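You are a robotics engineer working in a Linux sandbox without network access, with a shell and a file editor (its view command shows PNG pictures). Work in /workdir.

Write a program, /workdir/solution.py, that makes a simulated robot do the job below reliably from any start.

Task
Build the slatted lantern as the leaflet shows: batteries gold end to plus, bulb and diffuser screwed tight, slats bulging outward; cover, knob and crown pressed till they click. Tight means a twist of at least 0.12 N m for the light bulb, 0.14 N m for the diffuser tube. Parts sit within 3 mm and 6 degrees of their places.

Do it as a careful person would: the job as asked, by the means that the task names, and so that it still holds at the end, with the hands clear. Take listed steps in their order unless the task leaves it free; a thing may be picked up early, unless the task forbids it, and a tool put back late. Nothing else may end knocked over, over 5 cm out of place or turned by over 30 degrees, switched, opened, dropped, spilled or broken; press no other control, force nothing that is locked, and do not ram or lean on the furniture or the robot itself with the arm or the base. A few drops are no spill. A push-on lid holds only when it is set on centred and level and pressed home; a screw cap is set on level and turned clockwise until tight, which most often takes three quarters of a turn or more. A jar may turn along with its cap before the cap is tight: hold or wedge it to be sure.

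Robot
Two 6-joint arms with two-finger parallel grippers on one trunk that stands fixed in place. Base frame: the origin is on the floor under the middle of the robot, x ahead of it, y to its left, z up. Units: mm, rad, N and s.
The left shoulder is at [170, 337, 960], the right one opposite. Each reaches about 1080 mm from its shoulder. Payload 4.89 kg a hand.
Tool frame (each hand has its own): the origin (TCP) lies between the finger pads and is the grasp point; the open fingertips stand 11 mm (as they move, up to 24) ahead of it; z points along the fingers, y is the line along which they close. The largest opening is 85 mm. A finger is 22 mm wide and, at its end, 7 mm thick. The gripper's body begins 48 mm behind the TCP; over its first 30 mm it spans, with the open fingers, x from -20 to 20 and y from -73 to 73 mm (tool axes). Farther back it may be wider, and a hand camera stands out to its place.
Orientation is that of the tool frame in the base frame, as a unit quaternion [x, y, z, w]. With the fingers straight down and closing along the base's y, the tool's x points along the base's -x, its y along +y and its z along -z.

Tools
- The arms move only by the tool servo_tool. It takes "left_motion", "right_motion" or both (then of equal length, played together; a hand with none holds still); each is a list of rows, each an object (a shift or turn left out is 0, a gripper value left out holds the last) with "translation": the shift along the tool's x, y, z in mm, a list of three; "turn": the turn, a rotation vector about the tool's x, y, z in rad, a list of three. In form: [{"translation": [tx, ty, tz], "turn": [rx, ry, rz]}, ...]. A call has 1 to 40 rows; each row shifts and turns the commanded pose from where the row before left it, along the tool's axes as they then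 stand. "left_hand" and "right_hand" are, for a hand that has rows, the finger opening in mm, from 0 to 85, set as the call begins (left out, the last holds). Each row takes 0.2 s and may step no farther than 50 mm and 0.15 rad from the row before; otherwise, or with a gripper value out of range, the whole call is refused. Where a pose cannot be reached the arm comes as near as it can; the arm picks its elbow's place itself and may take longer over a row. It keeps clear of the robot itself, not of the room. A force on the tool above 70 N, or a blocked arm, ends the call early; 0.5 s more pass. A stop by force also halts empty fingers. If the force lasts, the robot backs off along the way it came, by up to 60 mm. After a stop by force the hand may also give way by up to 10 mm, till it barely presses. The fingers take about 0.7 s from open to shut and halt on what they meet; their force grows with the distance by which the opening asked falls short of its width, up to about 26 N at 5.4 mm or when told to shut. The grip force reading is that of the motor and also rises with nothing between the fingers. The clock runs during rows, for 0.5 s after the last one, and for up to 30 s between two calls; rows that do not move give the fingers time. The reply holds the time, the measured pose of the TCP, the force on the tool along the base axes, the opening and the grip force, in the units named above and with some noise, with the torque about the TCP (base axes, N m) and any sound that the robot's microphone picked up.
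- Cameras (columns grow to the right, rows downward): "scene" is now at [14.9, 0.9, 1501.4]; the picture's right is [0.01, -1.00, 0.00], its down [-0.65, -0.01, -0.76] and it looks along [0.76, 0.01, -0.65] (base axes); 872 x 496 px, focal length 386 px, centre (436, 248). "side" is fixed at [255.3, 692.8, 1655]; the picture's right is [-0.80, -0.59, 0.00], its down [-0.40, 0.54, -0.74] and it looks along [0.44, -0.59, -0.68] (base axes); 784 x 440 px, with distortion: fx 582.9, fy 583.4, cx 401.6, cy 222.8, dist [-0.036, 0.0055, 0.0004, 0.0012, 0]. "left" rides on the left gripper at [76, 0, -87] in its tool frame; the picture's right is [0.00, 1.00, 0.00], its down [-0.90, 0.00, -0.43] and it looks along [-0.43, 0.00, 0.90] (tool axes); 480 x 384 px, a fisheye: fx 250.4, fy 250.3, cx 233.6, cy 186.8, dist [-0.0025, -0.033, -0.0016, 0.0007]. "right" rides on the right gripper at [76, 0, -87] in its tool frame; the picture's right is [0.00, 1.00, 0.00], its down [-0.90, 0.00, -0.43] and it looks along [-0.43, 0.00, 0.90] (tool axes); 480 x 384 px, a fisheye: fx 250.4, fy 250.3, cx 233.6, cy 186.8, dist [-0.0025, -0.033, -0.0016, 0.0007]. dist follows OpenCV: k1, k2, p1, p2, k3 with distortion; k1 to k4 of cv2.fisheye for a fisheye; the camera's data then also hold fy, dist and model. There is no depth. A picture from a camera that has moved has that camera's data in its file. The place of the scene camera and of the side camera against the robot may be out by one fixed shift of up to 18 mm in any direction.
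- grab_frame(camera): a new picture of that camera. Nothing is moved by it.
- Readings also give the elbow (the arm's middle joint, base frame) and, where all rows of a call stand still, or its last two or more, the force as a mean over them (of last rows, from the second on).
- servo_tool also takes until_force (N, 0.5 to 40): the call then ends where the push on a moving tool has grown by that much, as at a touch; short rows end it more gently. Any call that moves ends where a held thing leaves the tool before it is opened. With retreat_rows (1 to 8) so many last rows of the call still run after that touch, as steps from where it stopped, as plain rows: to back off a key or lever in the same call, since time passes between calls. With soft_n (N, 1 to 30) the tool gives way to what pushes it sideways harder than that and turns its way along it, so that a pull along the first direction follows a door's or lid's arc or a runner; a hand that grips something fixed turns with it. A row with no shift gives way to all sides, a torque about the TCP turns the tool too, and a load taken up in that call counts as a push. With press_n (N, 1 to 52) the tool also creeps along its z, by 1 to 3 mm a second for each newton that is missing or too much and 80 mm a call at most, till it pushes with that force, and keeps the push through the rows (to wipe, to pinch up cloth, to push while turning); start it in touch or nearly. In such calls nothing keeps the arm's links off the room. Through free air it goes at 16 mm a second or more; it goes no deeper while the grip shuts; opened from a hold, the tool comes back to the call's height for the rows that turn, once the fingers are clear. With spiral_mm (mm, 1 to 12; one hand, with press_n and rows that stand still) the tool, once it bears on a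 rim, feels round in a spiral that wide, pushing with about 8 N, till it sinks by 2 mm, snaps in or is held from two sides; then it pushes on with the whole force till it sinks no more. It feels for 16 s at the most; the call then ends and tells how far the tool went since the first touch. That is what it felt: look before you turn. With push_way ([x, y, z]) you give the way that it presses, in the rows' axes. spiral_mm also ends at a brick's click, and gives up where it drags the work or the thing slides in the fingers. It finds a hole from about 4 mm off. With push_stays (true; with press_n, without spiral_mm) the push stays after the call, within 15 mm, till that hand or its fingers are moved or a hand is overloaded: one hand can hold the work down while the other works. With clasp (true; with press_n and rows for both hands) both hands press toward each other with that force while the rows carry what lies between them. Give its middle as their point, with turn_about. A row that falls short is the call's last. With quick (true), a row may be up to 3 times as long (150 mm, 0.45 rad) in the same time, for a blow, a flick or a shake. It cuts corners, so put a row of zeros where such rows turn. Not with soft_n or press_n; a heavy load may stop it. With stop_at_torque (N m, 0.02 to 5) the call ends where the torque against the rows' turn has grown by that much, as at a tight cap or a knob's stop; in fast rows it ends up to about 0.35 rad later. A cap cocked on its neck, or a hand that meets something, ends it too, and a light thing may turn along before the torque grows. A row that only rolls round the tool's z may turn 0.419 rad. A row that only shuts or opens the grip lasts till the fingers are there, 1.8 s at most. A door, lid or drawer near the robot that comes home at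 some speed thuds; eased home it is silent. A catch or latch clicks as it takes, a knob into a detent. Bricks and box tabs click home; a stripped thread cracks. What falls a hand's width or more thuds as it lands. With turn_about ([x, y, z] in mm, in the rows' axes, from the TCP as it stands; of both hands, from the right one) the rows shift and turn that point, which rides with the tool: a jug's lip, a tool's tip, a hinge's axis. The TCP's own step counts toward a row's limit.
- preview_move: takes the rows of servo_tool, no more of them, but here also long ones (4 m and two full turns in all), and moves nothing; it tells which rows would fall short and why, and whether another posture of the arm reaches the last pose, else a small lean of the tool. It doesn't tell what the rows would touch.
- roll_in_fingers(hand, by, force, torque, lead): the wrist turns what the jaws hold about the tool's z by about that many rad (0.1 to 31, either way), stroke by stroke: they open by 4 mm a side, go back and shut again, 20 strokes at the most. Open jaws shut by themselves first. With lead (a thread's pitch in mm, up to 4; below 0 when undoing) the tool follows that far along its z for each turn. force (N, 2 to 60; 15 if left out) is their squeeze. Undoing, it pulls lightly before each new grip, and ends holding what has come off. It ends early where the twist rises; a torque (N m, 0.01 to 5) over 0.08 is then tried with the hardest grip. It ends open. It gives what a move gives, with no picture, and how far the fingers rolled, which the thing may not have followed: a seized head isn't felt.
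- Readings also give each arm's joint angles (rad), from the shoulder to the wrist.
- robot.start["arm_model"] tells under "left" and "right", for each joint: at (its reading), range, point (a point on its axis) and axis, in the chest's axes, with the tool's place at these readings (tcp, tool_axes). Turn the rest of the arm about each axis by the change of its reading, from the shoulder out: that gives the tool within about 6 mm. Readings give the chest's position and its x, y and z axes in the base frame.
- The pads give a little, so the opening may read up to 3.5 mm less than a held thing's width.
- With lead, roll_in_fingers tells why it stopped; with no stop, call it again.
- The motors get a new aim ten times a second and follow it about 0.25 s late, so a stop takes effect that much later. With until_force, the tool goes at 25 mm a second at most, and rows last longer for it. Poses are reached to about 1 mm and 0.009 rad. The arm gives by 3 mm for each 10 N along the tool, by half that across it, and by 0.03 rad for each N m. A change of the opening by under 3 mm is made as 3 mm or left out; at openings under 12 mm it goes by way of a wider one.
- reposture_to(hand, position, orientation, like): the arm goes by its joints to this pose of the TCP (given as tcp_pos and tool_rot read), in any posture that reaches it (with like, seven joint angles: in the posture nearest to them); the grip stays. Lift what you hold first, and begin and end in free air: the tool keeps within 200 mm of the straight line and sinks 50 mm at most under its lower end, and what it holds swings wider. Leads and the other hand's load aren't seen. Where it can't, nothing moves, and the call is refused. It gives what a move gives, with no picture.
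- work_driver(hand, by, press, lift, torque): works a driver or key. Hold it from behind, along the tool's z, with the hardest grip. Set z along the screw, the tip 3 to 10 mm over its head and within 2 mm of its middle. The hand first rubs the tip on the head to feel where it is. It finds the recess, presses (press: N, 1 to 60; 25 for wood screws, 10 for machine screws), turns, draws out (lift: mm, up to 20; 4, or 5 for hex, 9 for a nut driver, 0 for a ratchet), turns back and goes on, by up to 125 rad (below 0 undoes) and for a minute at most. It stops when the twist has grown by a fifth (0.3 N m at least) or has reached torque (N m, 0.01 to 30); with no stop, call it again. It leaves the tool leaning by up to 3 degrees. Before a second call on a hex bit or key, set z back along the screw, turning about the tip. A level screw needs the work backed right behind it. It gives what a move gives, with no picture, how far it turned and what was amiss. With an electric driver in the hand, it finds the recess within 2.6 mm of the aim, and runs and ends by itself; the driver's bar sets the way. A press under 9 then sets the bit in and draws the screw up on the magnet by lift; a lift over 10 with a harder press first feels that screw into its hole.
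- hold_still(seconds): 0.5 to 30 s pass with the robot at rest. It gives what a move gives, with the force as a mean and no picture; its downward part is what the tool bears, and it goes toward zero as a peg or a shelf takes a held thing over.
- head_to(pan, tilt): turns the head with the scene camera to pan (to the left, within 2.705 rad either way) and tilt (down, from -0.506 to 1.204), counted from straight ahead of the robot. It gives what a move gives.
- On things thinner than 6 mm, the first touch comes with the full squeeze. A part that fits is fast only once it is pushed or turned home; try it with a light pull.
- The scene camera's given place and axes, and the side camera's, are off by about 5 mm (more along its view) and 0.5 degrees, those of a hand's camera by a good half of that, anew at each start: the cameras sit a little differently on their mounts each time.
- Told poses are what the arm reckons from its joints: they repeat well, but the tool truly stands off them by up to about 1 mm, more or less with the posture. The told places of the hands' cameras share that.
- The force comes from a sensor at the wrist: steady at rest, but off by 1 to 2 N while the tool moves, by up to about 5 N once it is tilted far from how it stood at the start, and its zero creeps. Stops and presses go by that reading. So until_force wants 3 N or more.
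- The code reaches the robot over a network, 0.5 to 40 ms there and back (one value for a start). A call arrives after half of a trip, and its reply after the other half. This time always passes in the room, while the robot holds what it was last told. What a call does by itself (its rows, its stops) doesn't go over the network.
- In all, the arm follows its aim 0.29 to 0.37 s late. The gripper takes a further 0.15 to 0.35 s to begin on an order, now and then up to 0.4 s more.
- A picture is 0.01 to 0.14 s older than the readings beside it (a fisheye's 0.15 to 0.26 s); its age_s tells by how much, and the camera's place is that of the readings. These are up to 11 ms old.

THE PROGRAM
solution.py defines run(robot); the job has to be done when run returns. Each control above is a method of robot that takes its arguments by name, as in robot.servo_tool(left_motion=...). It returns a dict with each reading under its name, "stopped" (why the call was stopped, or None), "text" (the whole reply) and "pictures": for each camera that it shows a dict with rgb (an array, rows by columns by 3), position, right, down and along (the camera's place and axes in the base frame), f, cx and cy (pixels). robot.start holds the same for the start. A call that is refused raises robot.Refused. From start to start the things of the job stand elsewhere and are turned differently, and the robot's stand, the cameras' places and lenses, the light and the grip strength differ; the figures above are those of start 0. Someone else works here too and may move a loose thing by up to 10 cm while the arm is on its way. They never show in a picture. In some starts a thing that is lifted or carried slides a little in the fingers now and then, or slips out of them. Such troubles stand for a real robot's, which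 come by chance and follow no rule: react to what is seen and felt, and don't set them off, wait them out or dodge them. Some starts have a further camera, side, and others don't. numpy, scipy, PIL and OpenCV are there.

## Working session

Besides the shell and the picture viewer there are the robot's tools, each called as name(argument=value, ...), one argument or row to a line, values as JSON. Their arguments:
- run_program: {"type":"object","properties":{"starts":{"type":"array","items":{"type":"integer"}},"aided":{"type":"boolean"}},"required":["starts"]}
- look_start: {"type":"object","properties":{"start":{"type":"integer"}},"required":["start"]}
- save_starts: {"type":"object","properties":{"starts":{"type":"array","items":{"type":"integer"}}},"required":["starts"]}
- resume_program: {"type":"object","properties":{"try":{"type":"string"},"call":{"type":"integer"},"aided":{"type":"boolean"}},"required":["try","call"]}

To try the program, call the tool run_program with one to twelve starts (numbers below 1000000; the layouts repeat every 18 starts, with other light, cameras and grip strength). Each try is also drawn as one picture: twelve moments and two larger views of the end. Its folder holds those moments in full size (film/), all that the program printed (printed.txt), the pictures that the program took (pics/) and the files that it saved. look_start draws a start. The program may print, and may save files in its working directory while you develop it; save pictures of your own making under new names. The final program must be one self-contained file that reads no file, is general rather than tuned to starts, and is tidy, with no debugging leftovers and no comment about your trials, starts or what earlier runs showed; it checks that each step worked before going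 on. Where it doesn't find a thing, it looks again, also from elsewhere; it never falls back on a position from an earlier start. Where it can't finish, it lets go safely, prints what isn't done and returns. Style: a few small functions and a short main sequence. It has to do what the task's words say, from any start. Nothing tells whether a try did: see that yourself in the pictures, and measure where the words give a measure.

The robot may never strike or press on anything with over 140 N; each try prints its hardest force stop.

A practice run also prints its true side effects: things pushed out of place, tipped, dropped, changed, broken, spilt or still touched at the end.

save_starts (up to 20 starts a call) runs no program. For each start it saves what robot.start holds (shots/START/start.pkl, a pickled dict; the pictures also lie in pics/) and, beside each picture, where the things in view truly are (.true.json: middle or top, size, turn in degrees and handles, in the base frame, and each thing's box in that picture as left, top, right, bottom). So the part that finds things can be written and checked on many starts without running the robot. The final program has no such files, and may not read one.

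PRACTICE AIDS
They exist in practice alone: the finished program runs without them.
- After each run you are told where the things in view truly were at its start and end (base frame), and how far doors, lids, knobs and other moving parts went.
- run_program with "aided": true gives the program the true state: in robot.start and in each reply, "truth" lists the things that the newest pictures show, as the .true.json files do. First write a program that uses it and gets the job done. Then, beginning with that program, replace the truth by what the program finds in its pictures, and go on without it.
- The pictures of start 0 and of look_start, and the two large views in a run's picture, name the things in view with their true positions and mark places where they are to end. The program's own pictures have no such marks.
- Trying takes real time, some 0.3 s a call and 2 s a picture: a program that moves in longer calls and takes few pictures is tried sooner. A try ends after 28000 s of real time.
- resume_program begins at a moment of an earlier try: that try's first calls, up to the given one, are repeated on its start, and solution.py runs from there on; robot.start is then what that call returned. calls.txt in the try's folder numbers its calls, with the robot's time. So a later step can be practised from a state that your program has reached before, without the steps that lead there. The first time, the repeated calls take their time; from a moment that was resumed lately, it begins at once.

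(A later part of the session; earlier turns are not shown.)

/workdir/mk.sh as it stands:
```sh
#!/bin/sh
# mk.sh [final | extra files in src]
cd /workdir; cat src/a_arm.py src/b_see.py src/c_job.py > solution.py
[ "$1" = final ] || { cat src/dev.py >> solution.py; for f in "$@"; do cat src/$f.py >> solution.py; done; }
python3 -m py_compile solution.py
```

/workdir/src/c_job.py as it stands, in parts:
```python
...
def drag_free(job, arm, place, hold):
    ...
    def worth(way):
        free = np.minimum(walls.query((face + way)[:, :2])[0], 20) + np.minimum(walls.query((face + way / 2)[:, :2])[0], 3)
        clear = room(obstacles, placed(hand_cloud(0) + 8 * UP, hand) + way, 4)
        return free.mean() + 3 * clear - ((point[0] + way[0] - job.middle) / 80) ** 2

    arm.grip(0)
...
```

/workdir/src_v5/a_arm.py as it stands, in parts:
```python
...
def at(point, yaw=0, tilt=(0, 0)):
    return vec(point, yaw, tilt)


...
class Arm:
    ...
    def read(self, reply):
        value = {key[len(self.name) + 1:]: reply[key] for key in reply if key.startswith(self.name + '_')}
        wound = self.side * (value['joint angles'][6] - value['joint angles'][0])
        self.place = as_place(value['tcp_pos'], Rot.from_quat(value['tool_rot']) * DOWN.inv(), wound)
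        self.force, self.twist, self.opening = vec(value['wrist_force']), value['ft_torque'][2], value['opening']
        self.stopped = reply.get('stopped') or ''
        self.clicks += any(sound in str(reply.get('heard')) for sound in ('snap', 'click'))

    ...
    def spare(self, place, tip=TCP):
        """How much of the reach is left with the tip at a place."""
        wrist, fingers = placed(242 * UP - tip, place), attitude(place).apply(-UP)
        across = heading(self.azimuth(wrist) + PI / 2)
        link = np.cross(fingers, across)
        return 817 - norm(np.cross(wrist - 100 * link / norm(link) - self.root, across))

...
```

```bash
cd /workdir && cat src/b_see.py; cat t19.py; cat src/expB.py src/drop.py
```

```text
# ---------------------------------------------------------------- the parts
# A shape is a list of convex bodies, each given by its corners.

def circle(radius, *heights, middle=(0, 0)):
    return np.array([radius * heading(a) + vec(middle, z) for z in heights for a in np.arange(48) * PI / 24])


def block(length, width, *heights, middle=(0, 0)):
    return np.array([vec(middle, z) + (i * length / 2, j * width / 2, 0) for z in heights for i in (-1, 1) for j in (-1, 1)])


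def ball(radius, height):
    return np.vstack([circle(radius * np.cos(a), height + radius * np.sin(a)) for a in np.linspace(-1.5, 1.5, 25)])


def blade():
    """A slat: its straight edge is at +x, its bulge at -x."""
    widths = {0: 20, **{z: 31 - .0035 * (z - 66) ** 2 for z in np.linspace(33, 143, 21)}}
    return np.array([(x, y, z) for z, width in widths.items() for x in (5.2, 5.2 - width) for y in (-2.5, 2.5)])


def hand_bodies(opening):
    """The gripper's body, the fingers and their links."""
    bodies, back = [block(42, 90, 50, 68)], opening ** 2 / 600
    for side in (-1, 1):
        bodies.append(block(23, 9, 20, back - 25, middle=(0, side * (opening / 2 + 4))))
        bodies.append(np.vstack([block(26, 24, 11 + back, middle=(0, side * (opening / 2 + 14))),
                                 block(36, 54, 55, 65, middle=(0, side * 45))]))
    return bodies


def cloud(bodies):
    """Points a few mm apart all over convex bodies."""
    points = []
    for corners in np.vstack([body[ConvexHull(body).simplices] for body in bodies]):
        count = int(norm(corners - np.roll(corners, 1, 0)).max() / 3) + 1
        i, j = np.triu_indices(count + 1)
        points.append(np.column_stack([i, j - i, count - j]) @ corners / count)
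    points = np.vstack(points)
    return points[np.unique(np.round(points / 3) @ [1, 1e3, 1e6], return_index=True)[1]]


@lru_cache(None)
def hand_cloud(opening):
    return cloud(hand_bodies(opening) + [circle(45, 78, 190), block(70, 44, 68, 110, middle=(-68, 0))])


@lru_cache(None)
def part_cloud(name):
    return cloud([np.vstack([body, body * [1, 1, 0]]) for body in PARTS[name].shape])


# plan: the outline that is searched for; skin: points that show the tint; hold: the TCP's height in the grip;
# hover: the room left under the part, should it slide down in the fingers;
# rim, seat: the height over the base's underside at which the part meets its mount, and at which it is home.
Part = namedtuple('Part', 'shape plan skin tint top hold width hover rim seat')
PARTS = dict(
    battery=Part([circle(6.8, -24, 24)[:, [2, 0, 1]] + 7 * UP], block(48, 14, 7), block(12, 4, 12), (-.27, .17),
                 14, 26, 13.9, 24, 33, 21.5),
    knob=Part([circle(11, 17)], circle(11.5, 17), circle(6, 17), (.115, .44), 17, 26, 24.9, 24, 32, 20.5),
    cover=Part([block(64.3, 45.6, 20), block(64.3, 45.6, 0, 20)], block(65, 46, 20), circle(15, 20), (0, -.02),
               20, 27, 45.6, 24, 32, 20),
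    ring=Part([circle(23.75, 12), circle(14.9, 12)], circle(23.75, 12), circle(19, 12), (0, -.02),
              12, 23.5, 46.8, 24, 66, 48),
    bulb=Part([ball(17.4, 50.7)], circle(18, 51), circle(8, 58), (0, 0), 68, 48, 34.4, 30, 62.5, 46),
    tube=Part([circle(28.1, 129), circle(25.1, 129), circle(28.1, 0, 129)], circle(27, 129), circle(26.5, 129),
              (.025, .04), 129, 110, 56.2, 40, 60, 34.5),
    crown=Part([circle(68.6, 13), circle(14.8, 22, 36)], circle(68.6, 13), circle(50, 13), (.135, .165),
               36, 42, 29.6, 24, 162, 157),
    slat=Part([block(10.4, 5, 143), blade()], None, np.array([(-4, 0, z) for z in range(100, 136, 5)]), (.125, .14),
              143, 129, 4.8, 40, 36, 20))
SHADES = dict(pale=.08, dark=-.065)

# The long parts when they lie on their sides. pitches: their turns about x; grips: the heights at which they may be taken.
Lying = namedtuple('Lying', 'shape pitches grips')
LYING = dict(
    bulb=Lying([ball(17.4, 50.7), np.vstack([ball(12, 29), circle(6.5, 17)]), circle(6.8, 0, 18)], [1.43], [53]),
    tube=Lying([circle(28.1, 0, 129)], [PI / 2], [65, 85, 105, 20]),
    slat=Lying([blade()], [PI / 2, -PI / 2], [66, 80, 54, 95, 110, 25]))

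# The base's frame lies under the lantern's axis, with x away from the battery end.
SLOT_ANGLES = np.arange(10) * PI / 5
SLOTS = [placed(block(20.7, 5.6, 36, middle=(56.9, 0)), at(TCP, a)) for a in SLOT_ANGLES]
PLATE = np.vstack([circle(22, 20, middle=(x, y)) for x in (-118, 62) for y in (-60, 60)])
SOCKET = circle(7.1, 66)
HOLDER, SHAFT, BAYS = (-109, 28), (-109, -50.3), [(-100.1, 28), (-117.8, 28)]
BASE_CLOUD = cloud([np.vstack([PLATE, PLATE * [1, 1, 0]]), circle(75, 20, 36), circle(24, 36, 48), circle(13, 48, 66),
                    block(40, 57, 20, 32, middle=HOLDER), circle(2.5, 20, 32, middle=SHAFT)])
POCKET_CLOUD = cloud([block(32, 40, 0, 16, middle=(-5, 0))])


# ---------------------------------------------------------------- the pictures

class View:
    """A picture of a hand camera, with the error of its mount taken out."""

    def __init__(self, picture, mount, opening):
        self.picture, self.rgb = picture, picture['rgb'].astype(np.float32)
        self.told = Rot.from_matrix(np.transpose([picture[k] for k in ('right', 'down', 'along')]))
        self.remount(mount)
        rows, columns = np.indices(self.rgb.shape[:2])
        self.clear = (np.hypot(columns - picture['cx'], rows - picture['cy']) < .95 * picture['f']).astype(np.uint8)
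        self.clear[:3] = self.clear[-3:] = self.clear[:, :3] = self.clear[:, -3:] = 0
        for body in hand_bodies(opening):
            self.hide((self.told * CAMERA_AXES.inv()).apply(body - CAMERA) + picture['position'])
        self.usual = np.median(self.rgb[self.clear > 0], 0)

    def remount(self, mount):
        self.mount, self.eye = mount, self.picture['position'] + self.told.apply(mount[:3])
        self.axes = (self.told * Rot.from_rotvec(mount[3:])).as_matrix()

    def project(self, points):
        x, y, z = np.moveaxis((points - self.eye) @ self.axes, -1, 0)
        lens, r = self.picture, np.hypot(x, y) + 1e-9
        angle = np.minimum(np.arctan2(r, z), 1.3)
        scale = angle * np.polyval([*lens['dist'][::-1], 1], angle ** 2) / r
        return np.stack([lens['cx'] + lens['f'] * x * scale, lens['cy'] + lens['fy'] * y * scale], -1)

    def hide(self, body):
        """Marks what a convex body covers as not to be used."""
        points, _ = self.outline(body, at(TCP))
        corners = np.round(self.project(points)).astype(np.int32)
        cv2.fillPoly(self.clear, [corners], 0)
        cv2.polylines(self.clear, [corners], True, 0, 5)

    def sample(self, image, pixels):
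        u, v = np.moveaxis(pixels.reshape(len(pixels), -1, 2).astype(np.float32), -1, 0)
        return cv2.remap(image, u, v, cv2.INTER_LINEAR).reshape(pixels.shape[:-1] + image.shape[2:])

    def outline(self, body, place):
        """Points of a convex body that lie on its outline, a few pixels apart, and the outline's way there."""
        seen = (placed(body, place) - self.eye) @ self.axes
        flat = seen[:, :2] / np.maximum(seen[:, 2:], 5)
        ring = cv2.convexHull(flat.astype(np.float32), returnPoints=False).ravel()
        ring = np.append(ring, ring[0])
        run = vec(0, np.cumsum(norm(np.diff(flat[ring], axis=0)) + 1e-9))
        count = int(np.clip(run[-1] * self.picture['f'] / 2.5, 12, 120))
        steps = (np.arange(count) + .5) / count * run[-1]
        k = np.searchsorted(run, steps) - 1
        way = body[ring[k + 1]] - body[ring[k]]
        return body[ring[k]] + way * ((steps - run[k]) / np.diff(run)[k])[:, None], way / norm(way)[:, None]

    def edges(self, shape, place, width):
        """For the shape's outline points in clear view: the points, the nearest edges, their normals and strengths."""
        points, ways = map(np.vstack, zip(*[self.outline(body, place) for body in shape]))
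        pixels = self.project(placed(points, place))
        along = self.project(placed(points + .3 * ways, place)) - pixels
        along /= norm(along)[:, None] + 1e-9
        normals = along[:, ::-1] * [1, -1]
        steps = np.arange(-width - 1, width + 1.01, .25)
        line = pixels[:, None] + steps[:, None] * normals[:, None]
        colours = sum(self.sample(self.rgb, line + k * along[:, None]) for k in (-.8, 0, .8)) / 3
        slope, steps = norm(colours[:, 4:] - colours[:, :-4]) / 3 ** .5, steps[2:-2]
        peak = (slope[:, 2:-2] >= slope[:, :-4]) & (slope[:, 2:-2] >= slope[:, 4:])
        best = (peak * slope[:, 2:-2] * np.exp(-(steps[2:-2] / width) ** 2)).argmax(1) + 2
        a, b, c = (slope[np.arange(len(best)), best + k] for k in (-2, 0, 2))
        offset = steps[best] + np.clip(.25 * (a - c) / (a - 2 * b + c - 1e-6), -.5, .5)
        strength = b * (b >= np.maximum(a, c))
        clear = self.sample(self.clear, pixels) > 0
        return points[clear], (pixels + offset[:, None] * normals)[clear], normals[clear], strength[clear]


def misses(view, place, edges):
    points, pixels, normals, strength = edges
    return ((view.project(placed(points, place)) - pixels) * normals).sum(1) * np.minimum(strength / 12, 1)


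def agreement(views, shape, place):
    """The share of the shape's outline that the views bear out."""
    hits = []
    for view in views:
        points, pixels, normals, strength = view.edges(shape, place, 2)
        hits += list((norm(view.project(placed(points, place)) - pixels) < 1) & (strength > 4))
    return sum(hits) / (len(hits) + 8)


def fit(views, shape, place, free=(0, 1, 3), widths=(5, 3, 1.5, 1.5), mount=None, seen=None):
    """Moves the shape until its outline lies on the views' edges.

    A mount that is given is fitted too, in place. Seen tells where each view by itself shows the shape.
    """
    start, free = vec(place, np.zeros(6) if mount is None else mount), list(free)
    scales = vec(10, 10, 3, .2, .03, .03, 3, 3, 5, .006, .006, .006)
    free += [] if mount is None else range(6, 12)
    state = start.copy()

    def residuals(values):
        state[free] = start[free] + values * scales[free]
        for view in views if mount is not None else ():
            view.remount(state[6:])
        return vec(*[misses(view, state[:6], e) for view, e in zip(views, edges)], .3 * values)

    values = np.zeros(len(free))
    for width in widths:
        edges = [view.edges(shape, *((seen[i], 2) if seen else (state[:6], width))) for i, view in enumerate(views)]
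        seen = None
        values = least_squares(residuals, values, loss='cauchy', f_scale=width / 4, ftol=1e-4).x
        residuals(values)
    if mount is not None:
        mount[:] = state[6:]
    return state[:6]


def best_fit(views, shape, starts, free=(0, 1, 3), widths=(5, 3, 1.5, 1.5)):
    """Fits the shape from several places; gives the best agreement and its place."""
    places = [fit(views, shape, start, free, widths) for start in starts]
    return max(((agreement(views, shape, place), place) for place in places), key=lambda found: found[0])


def around(place, step):
    """The place and eight others round it."""
    return [place + at((i * step, j * step, 0)) for i in (0, -1, 1) for j in (0, -1, 1)]


def grid(box, z, step):
    x, y = np.meshgrid(np.arange(box[0], box[1], step), np.arange(box[2], box[3], step), indexing='ij')
    return np.stack([x, y, np.full(x.shape, z)], -1)


def edge_field(view, points):
    """How strong the edges are on a level grid and which way they run, as a complex number with the angle doubled."""
    pixels = view.project(points)
    image = cv2.GaussianBlur(view.sample(view.rgb, pixels), (0, 0), .7)
    slope = np.gradient(image, axis=0) + 1j * np.gradient(image, axis=1)
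    field = (slope ** 2).mean(2)
    clear = view.sample(view.clear, pixels) > 0
    return field / (abs(field) + 9) * clear, clear


def peaks(score, count, radius):
    score, found = score.copy(), []
    for _ in range(count):
        i, j = np.unravel_index(score.argmax(), score.shape)
        found.append((i, j))
        score[max(i - radius, 0):i + radius + 1, max(j - radius, 0):j + radius + 1] = -9
    return found


def search(views, outlines, box, z, yaws=(0,), count=4, step=1.5):
    """The places in the box at which level outlines, all of one height, match the views best."""
    points = grid(box, z + outlines[0][0, 2], step)
    fields, clears = zip(*[edge_field(view, points) for view in views])
    field = sum(fields) / (sum(clears) + .5)
    field = cv2.GaussianBlur(np.dstack([field.real, field.imag]).astype(np.float32), (0, 0), .8)
    half = int(max(norm(o[:, :2]).max() for o in outlines) / step) + 2
    field = cv2.copyMakeBorder(field, half, half, half, half, cv2.BORDER_CONSTANT)
    scores = []
    for yaw in yaws:
        pattern = np.zeros((2 * half + 1, 2 * half + 1), complex)
        for outline in outlines:
            ring = cv2.convexHull(placed(outline, at(TCP, yaw))[:, :2].astype(np.float32))[:, 0] @ [1, 1j] / step
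            for a, b in zip(ring, np.roll(ring, 1)):
                line = np.linspace(a, b, int(abs(b - a)) + 1, endpoint=False) + half * (1 + 1j) + .5 + .5j
                pattern[line.real.astype(int), line.imag.astype(int)] = -((b - a) / abs(b - a)) ** 2
        pattern = (np.dstack([pattern.real, pattern.imag]) / np.count_nonzero(pattern)).astype(np.float32)
        scores.append(cv2.matchTemplate(field, pattern, cv2.TM_CCORR))
    best, which = np.max(scores, 0), np.argmax(scores, 0)
    return [(best[ij], at(vec(points[ij][:2], z), yaws[which[ij]])) for ij in peaks(best, count, int(15 / step))]


def tints(view, points):
    """How red, how yellow and how light the view is at the points, against its usual colour."""
    colour = view.sample(view.rgb, view.project(points)) + 8
    r, g, b = np.moveaxis(colour / (view.usual + 8), -1, 0)
    return np.stack([(r - g) / (r + g), (g - b) / (g + b), (r + g + b) / 3], -1)


def search_slats(views, box, z, count):
    """The places in the box at which all views show wood all over an upright slat's face."""
    points, scores = grid(box, z, 2), []
    face = np.array([(x, 0, h) for h in (25, 50, 75, 100) for x in (2, -8, -18)] + [(0, 0, h) for h in range(110, 143, 6)])
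    beside = np.array([(10, 0, 120), (10, 0, 60), (-16, 0, 138), (-31, 0, 62), (0, 0, 152)])
    for yaw in (0, PI):
        spots = points[:, :, None] + placed(np.vstack([face, beside]), at(TCP, yaw))
        wood = [np.clip(tints(v, spots)[..., 0] * 15, 0, 1) for v in views]
        clear = [v.sample(v.clear, v.project(spots)) > 0 for v in views]
        wood = np.min(np.where(clear, wood, 1), 0) * (sum(clear) >= min(2, len(views)))
        scores.append(wood[..., :len(face)].mean(-1) - .5 * wood[..., len(face):].mean(-1))
    best, which = np.max(scores, 0), np.argmax(scores, 0)
    return [(best[ij], at(points[ij], which[ij] * PI)) for ij in peaks(best, count, 12)]
# mock-robot smoke test of the recovery: kinematics only, pictures from the drop experiment
from cases import *
import sys
C=cases()
class Fake(Arm):
    def __init__(s,name,E):
        s.name,s.side,s.root=name,(1 if name=='left' else -1),vec(60,420 if name=='left' else -420,960)
        s.held=None; s.aim=s.place=at((450,s.side*450,1050)); s.opening=85; s.stopped=''; s.E=E; s.k=0; s.n=0; s.clicks=0
    def servo(s,rows,opening=None,**o):
        for r in rows:
            assert norm(r[:3])<50 and norm(attitude(r).as_rotvec())<.15
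            s.aim=joined(s.aim,r); s.n+=1
            assert s.spare(s.aim)>0,(s.aim,s.spare(s.aim))
        s.place=s.aim
        if opening is not None: assert 0<=opening<=85; s.opening=opening
    def look(s):
        s.k+=1; return mk(s.E[(s.k-1)%len(s.E)])
_c=close_on
def close_on(arm,thing,hold,width):
    arm.grip=lambda o:setattr(arm,'opening',width); print('   close',arm.name,hold[:3].round(),round(width),'hand',arm.place.round(2)); _c(arm,thing,hold,width); del arm.grip
import off; off.close_on=close_on
if 'drag' in sys.argv:
    sys.argv.remove('drag')
    def bad(arm,*a): arm.stopped='x'; arm.play=lambda rows,o=None,**k:(arm.servo(rows,o),k and print('   ',k,arm.place[:3])); raise Trouble('met')
    off.close_on=bad; Fake.move=lambda s,*p,**k:(setattr(s,'aim',joined(p[-1],at(-k.get('tip',TCP)))),setattr(s,'place',s.aim))
for i in map(int,sys.argv[1:]):
    d,name,n,E=C[i]; job=J(E[0]); E=[E[k] for k in ((0,1,4,5) if name=='slat' else (0,1,2,1))]
    job.left,job.right=Fake('left',E),Fake('right',E); arm=job.left if name=='slat' else job.right
    job.lost=(name,'' if name!='slat' else 'dark' if C[i-1][1]=='slat' else 'pale'); job.goal=None; job.origins={name:at((780,arm.side*300,744))}; job.middle=800
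    print(i,name); t0=time.time()
    try: retrieve(job,arm)
    except Trouble as t: print('  !!',t)
    print('  ->',arm.held and arm.held.spot.round(2),arm.place.round(1),arm.n,job.other(arm).n,round(time.time()-t0))

def fall(job, arm, step, *details):
    DROP[0] = 1
    try: attempt(job, arm, step, *details)
    except Trouble as t:
        say('!! GAVE UP', t); DROP[0] = 0
        for h in job.left, job.right: put_back(job, h)
        job.lost = None; job.other(arm).park()
_attempt = attempt
def attempt(job, arm, step, *details):
    job.goal = None
    for failures in range(3):
        try:
            if failures: recover(job, arm)
            return step(job, *details)
        except (Trouble, job.robot.Refused) as trouble: print(f'{step.__name__}: {trouble}')
    raise Trouble(f'{step.__name__} did not work')
def build(job):
    seed(job); r = RNG[0]; right, left = job.right, job.left
    right.park(); attempt(job, left, calibrate, left); job.home = job.base; survey(job, left); left.park()
    attempt(job, right, calibrate, right); survey(job, right)
    xs = [thing.place[0] for thing in job.loose]; job.front, job.middle = min(xs), np.mean(xs)
    kind = {0: .1, 1: .9, 2: .5, 3: .9, 4: .5, 5: .9}[int(job.robot.start['right_tcp_pos'][0] * 10 + job.robot.start['pictures']['left']['rgb'].sum()) % 6]
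    if kind < .3:
        attempt(job, right, draw_near, [(right, at(vec(xy, 85))) for xy in BAYS + [SHAFT]])
        for bay in BAYS: fall(job, right, fit_battery, bay)
        fall(job, right, fit_cap, 'knob', SHAFT)
        fall(job, right, fit_cap, 'cover', HOLDER)
    attempt(job, right, draw_near, [(right, at(228 * UP))] + [(left, slat_spot(a) + at(169 * UP)) for a in SLOT_ANGLES])
    if .3 < kind < .6:
        for step in fit_ring, fit_bulb, fit_tube: fall(job, right, step)
    else:
        attempt(job, right, fit_ring); attempt(job, right, fit_tube)
    right.park()
    angles = list(r.permutation(SLOT_ANGLES))
    for k in range(3 if kind > .6 else 1): fall(job, left, fit_slat, ('pale', 'dark')[int(r.integers(2))], angles.pop())
    left.park()

# ---- drop helper (practice only): lets the held part fall at a random point of its way
RNG = [None]; DROP = [0]
_play = Arm.play
def play(s, rows, opening=None, **options):
    if DROP[0] and s.held and any(f.name == 'bring' for f in traceback.extract_stack()) and len(rows) > 8:
        DROP[0] = 0
        moving = [i for i, r in enumerate(rows) if norm(r[:3]) > 4]
        k = max(1, moving[int(RNG[0].random() ** 1.2 * len(moving))] - 2); held = s.held
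        _play(s, rows[:k]); s.held = None
        s.servo(rows[k:k + 4], s.opening + 12); s.servo([at(TCP)] * 3)
        say('DROPPED', held.name, 'near', s.place[:3]); s.grip(0); s.held = held
        raise Trouble(f'the {held.name} slipped out of the fingers')
    _play(s, rows, opening, **options)
Arm.play = play
def seed(job): RNG[0] = np.random.default_rng(int(job.robot.start['pictures']['left']['rgb'].sum()))
```

```bash
cd /workdir && python3 - <<'E'
p='src/c_job.py'; s=open(p).read()
old="""        return free.mean() + 3 * clear - ((point[0] + way[0] - job.middle) / 80) ** 2
"""
new="""        reach = min(arm.spare(hand + at(way)), 6)
        return free.mean() + 3 * (clear + reach) - ((point[0] + way[0] - job.middle) / 80) ** 2
"""
assert old in s
open(p,'w').write(s.replace(old,new))
E
./mk.sh && python3 t19.py drag 5 42 2>&1 | tail -20; python3 t19.py 0 7 8 5 2>&1 | tail -30; cat src/dev.py
```

```text
5 slat
    {'until_force': 4} [888.02 193.32 780.52]
    {'press_n': 5} [888.02 217.32 780.52]
  !! met
  -> None [888.  217.3 810.5   1.8   0.1   0.2] 63 0 17
42 slat
    {'until_force': 4} [941.27 101.15 760.96]
    {'press_n': 5} [917.27 101.15 760.96]
  !! met
  -> None [917.3 101.1 791.    2.    0.   -0.1] 64 0 16
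0 battery
   close right [20.  0. 26.] 14 hand [760.1   32.51 787.63   1.77  -0.04  -0.01]
  -> None [ 800. -300.  965.    0.    0.    0.] 191 0 6
7 knob
   close right [ 0.  0. 26.] 25 hand [ 663.38 -165.19  765.49   -0.      0.06   -0.19]
  -> None [ 780. -300.  965.   -0.    0.   -0.] 156 0 4
8 cover
   close right [ 0.  0. 27.] 65 hand [931.73 -72.03 783.84  -1.42   0.47  -0.67]
  -> None [ 780.  -300.   965.    -1.6    0.    -0. ] 203 0 14
5 slat
   close left [-9. 10. 25.] 28 hand [885.44 194.52 770.5    1.81   0.08   0.18]
   close right [10.  0. 70.] 5 hand [ 640.      0.   1070.      0.01    0.79    0.  ]
   close left [  0.   0. 129.] 5 hand [ 640.      0.   1070.     -1.57   -0.79    0.  ]
  -> [  -0.    0. -129.    0.    0.    0.] [ 640.   -0. 1070.   -0.    0.   -0.] 205 72 16


# ---- development wrapper (not part of the final program)
import pickle, time, traceback
np.set_printoptions(precision=2, suppress=True, linewidth=200)
LOG, PICS, TRUTH, CLOCK = open('log.txt', 'w'), [], [[]], [0, 0]
def say(*a): print(f'[{CLOCK[0]:.0f}s c{CLOCK[1]} p{len(PICS)-1}]', *a, file=LOG, flush=True)
class Spy:
    def __init__(s, robot): s.r = robot; s.start = robot.start; s.Refused = robot.Refused
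    def __getattr__(s, name):
        def call(**kw):
            r = getattr(s.r, name)(**kw); CLOCK[0] = r.get('time', CLOCK[0]); CLOCK[1] += 1
            if r.get('truth'): TRUTH[0] = r['truth']
            r.pop('truth', None)
            odd = {k: v for k, v in kw.items() if 'motion' not in k and '_hand' not in k}
            if name != 'grab_frame' and (r.get('stopped') and 'until_force' not in odd or r.get('heard') or odd and 'until_force' not in odd or 'out of reach' in r['text']):
                h = 'left' if 'left_motion' in kw or kw.get('hand') == 'left' else 'right'
                say('   ', name[:5], odd, vec(r[h + '_tcp_pos']), 'F', vec(r[h + '_wrist_force']), 'Tz', r[h + '_ft_torque'][2], 'w', r[h + '_opening'], (r.get('stopped') or '').split(': ')[-1][:36], r.get('heard') or '', 'OOR' * ('out of reach' in r['text']), r.get('fingers rolled', ''))
            return r
        return call
def true_of(name, p):
    T = [t for t in TRUTH[0] if name in t['name'].split()[-1]]
    if not T: return ''
    t = min(T, key=lambda t: norm(vec(t['centre'][:2]) - p[:2])); return f"true {t['centre']} y{t['yaw']:.0f} t{t['tilt']}"
_look = Arm.look
def look(s):
    v = _look(s); PICS.append(dict(pic=dict(v.picture, rgb=cv2.imencode('.png', v.picture['rgb'])[1]), mount=s.mount.copy(), w=s.opening, place=s.place, held=s.held and tuple(s.held), truth=TRUTH[0], arm=s.name, base=JOB[0].base, fitted=list(JOB[0].fitted), loose=[tuple(t) for t in JOB[0].loose], caller=traceback.extract_stack()[-2].name)); return v
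Arm.look = look
JOB = [None]
def wrap(name, after):
    f = globals()[name]
    def g(*a, **k):
        r = f(*a, **k); after(r, *a); return r
    g.__name__ = name; globals()[name] = g
wrap('calibrate', lambda r, job, arm: say('calibrated', arm.name, job.base[:4], arm.mount * [1, 1, 1, 100, 100, 100]))
wrap('survey', lambda r, job, arm, *a: say('survey', ' '.join(f'{sh[:1]}{n[:2]}{p[:2].round().astype(int)}' for n, sh, p in job.loose if ('slat' in n) == (arm.name == 'left'))))
wrap('measure_base', lambda r, job, arm, v: say('  base', job.base[:2], round(job.base[3], 4), f'{agreement([v], SLOTS + [SOCKET, PLATE], job.base):.2f}', '' if r else 'LOST'))
wrap('find_base', lambda r, job, arm: say('find_base', job.base[:4]))
wrap('measure_part', lambda r, job, v, n, p: len(v) > 1 and say('  part', n, r[:5], f'{agreement(v[-1:], PARTS[n].shape, r):.2f}', true_of(n, r)))
def carried(r, job, arm, goal): say('  carried to z', round(placed(arm.held.spot[:3], arm.place)[2] - job.base[2]))
wrap('carry', carried)
wrap('dip', lambda r, arm, place, d, f, h=9: say('  dip' if h < 5 else '  touch', (r - place[:3]).round(1), 'S' * bool(arm.stopped)))
wrap('tube_top', lambda r, job, arm: say('  tube top', r[:3] - job.base[:3]))
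wrap('feel_in', lambda r, arm, place, *a: say('  in' if r else '  NOT in', round(placed(arm.held.spot[:3], arm.place)[2] - place[2], 1)))
wrap('tighten', lambda r, *a: say('  twist', round(r, 2)))
wrap('press', lambda r, arm, point, force: say('  pressed', force, 'off', round(r, 1)))
def fell(r, job, views, name, shade, *a):
    c = vec(-10.3, 0, 71.5) if name == 'slat' else PARTS[name].top / 2 * UP
    say('  fallen', name, shade, len(r))
    for p in r[:3]: say('   guess', round(agreement(views, fallen_shape(name, p), p), 2), round(likeness(views, name, shade, p), 2), placed(c, p).round(), 'tilt', round(np.degrees(norm(p[4:]))), true_of(name, placed(c, p)))
wrap('find_fallen', fell)
_close = close_on
def close_on(arm, thing, hold, width):
    off = joined(inverse(arm.place), joined(thing.place, hold))
    try: _close(arm, thing, hold, width)
    finally:
        if 'pick' != traceback.extract_stack()[-2].name: say('  close', arm.name, 'hold', hold[:3].round(), 'off', off, 'w', round(width, 1), arm.opening, 'hand', arm.place.round(1))
wrap('hand_over', lambda r, g, t, c: say('  handed', t.force, true_of(t.held.name, t.place)))
wrap('look_closer', lambda r, arm, views, name, place, hand: say('  closer', *(['NONE'] if r is None else [(r - place)[:3], round(agreement(views[-2:], fallen_shape(name, r), r), 2)])))
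wrap('measure_held', lambda r, arm, *a: say('  held spot', arm.held.spot, true_of(arm.held.name, arm.place)))
wrap('drag_free', lambda r, job, arm, place, hold: say('  dragged', placed(hold[:3] * [1, 0, 1], place).round(), 'to', arm.place[:2].round()))
wrap('retrieve', lambda r, job, arm: say('RETRIEVED', bool(arm.held)))
for n in ('fit_battery', 'fit_cap', 'fit_ring', 'fit_bulb', 'fit_tube', 'fit_slat', 'fit_crown', 'draw_near'):
    wrap(n, lambda r, job, *a, n=n: say('DONE', n, *[x for x in a if isinstance(x, (str, float))]))
_print = print
def print(*a, **k):
    _print(*a, **k)
    if 'file' not in k: say('!!', *a)
_init = Job.__init__
def init(s, robot): _init(s, robot); JOB[0] = s
Job.__init__ = init
_run = run
def run(robot):
    try: _run(Spy(robot))
    finally: pickle.dump(PICS, open('pics.pkl', 'wb'))
```

```bash
cd /workdir && ./mk.sh drop expB
```

```text
(no output)
```

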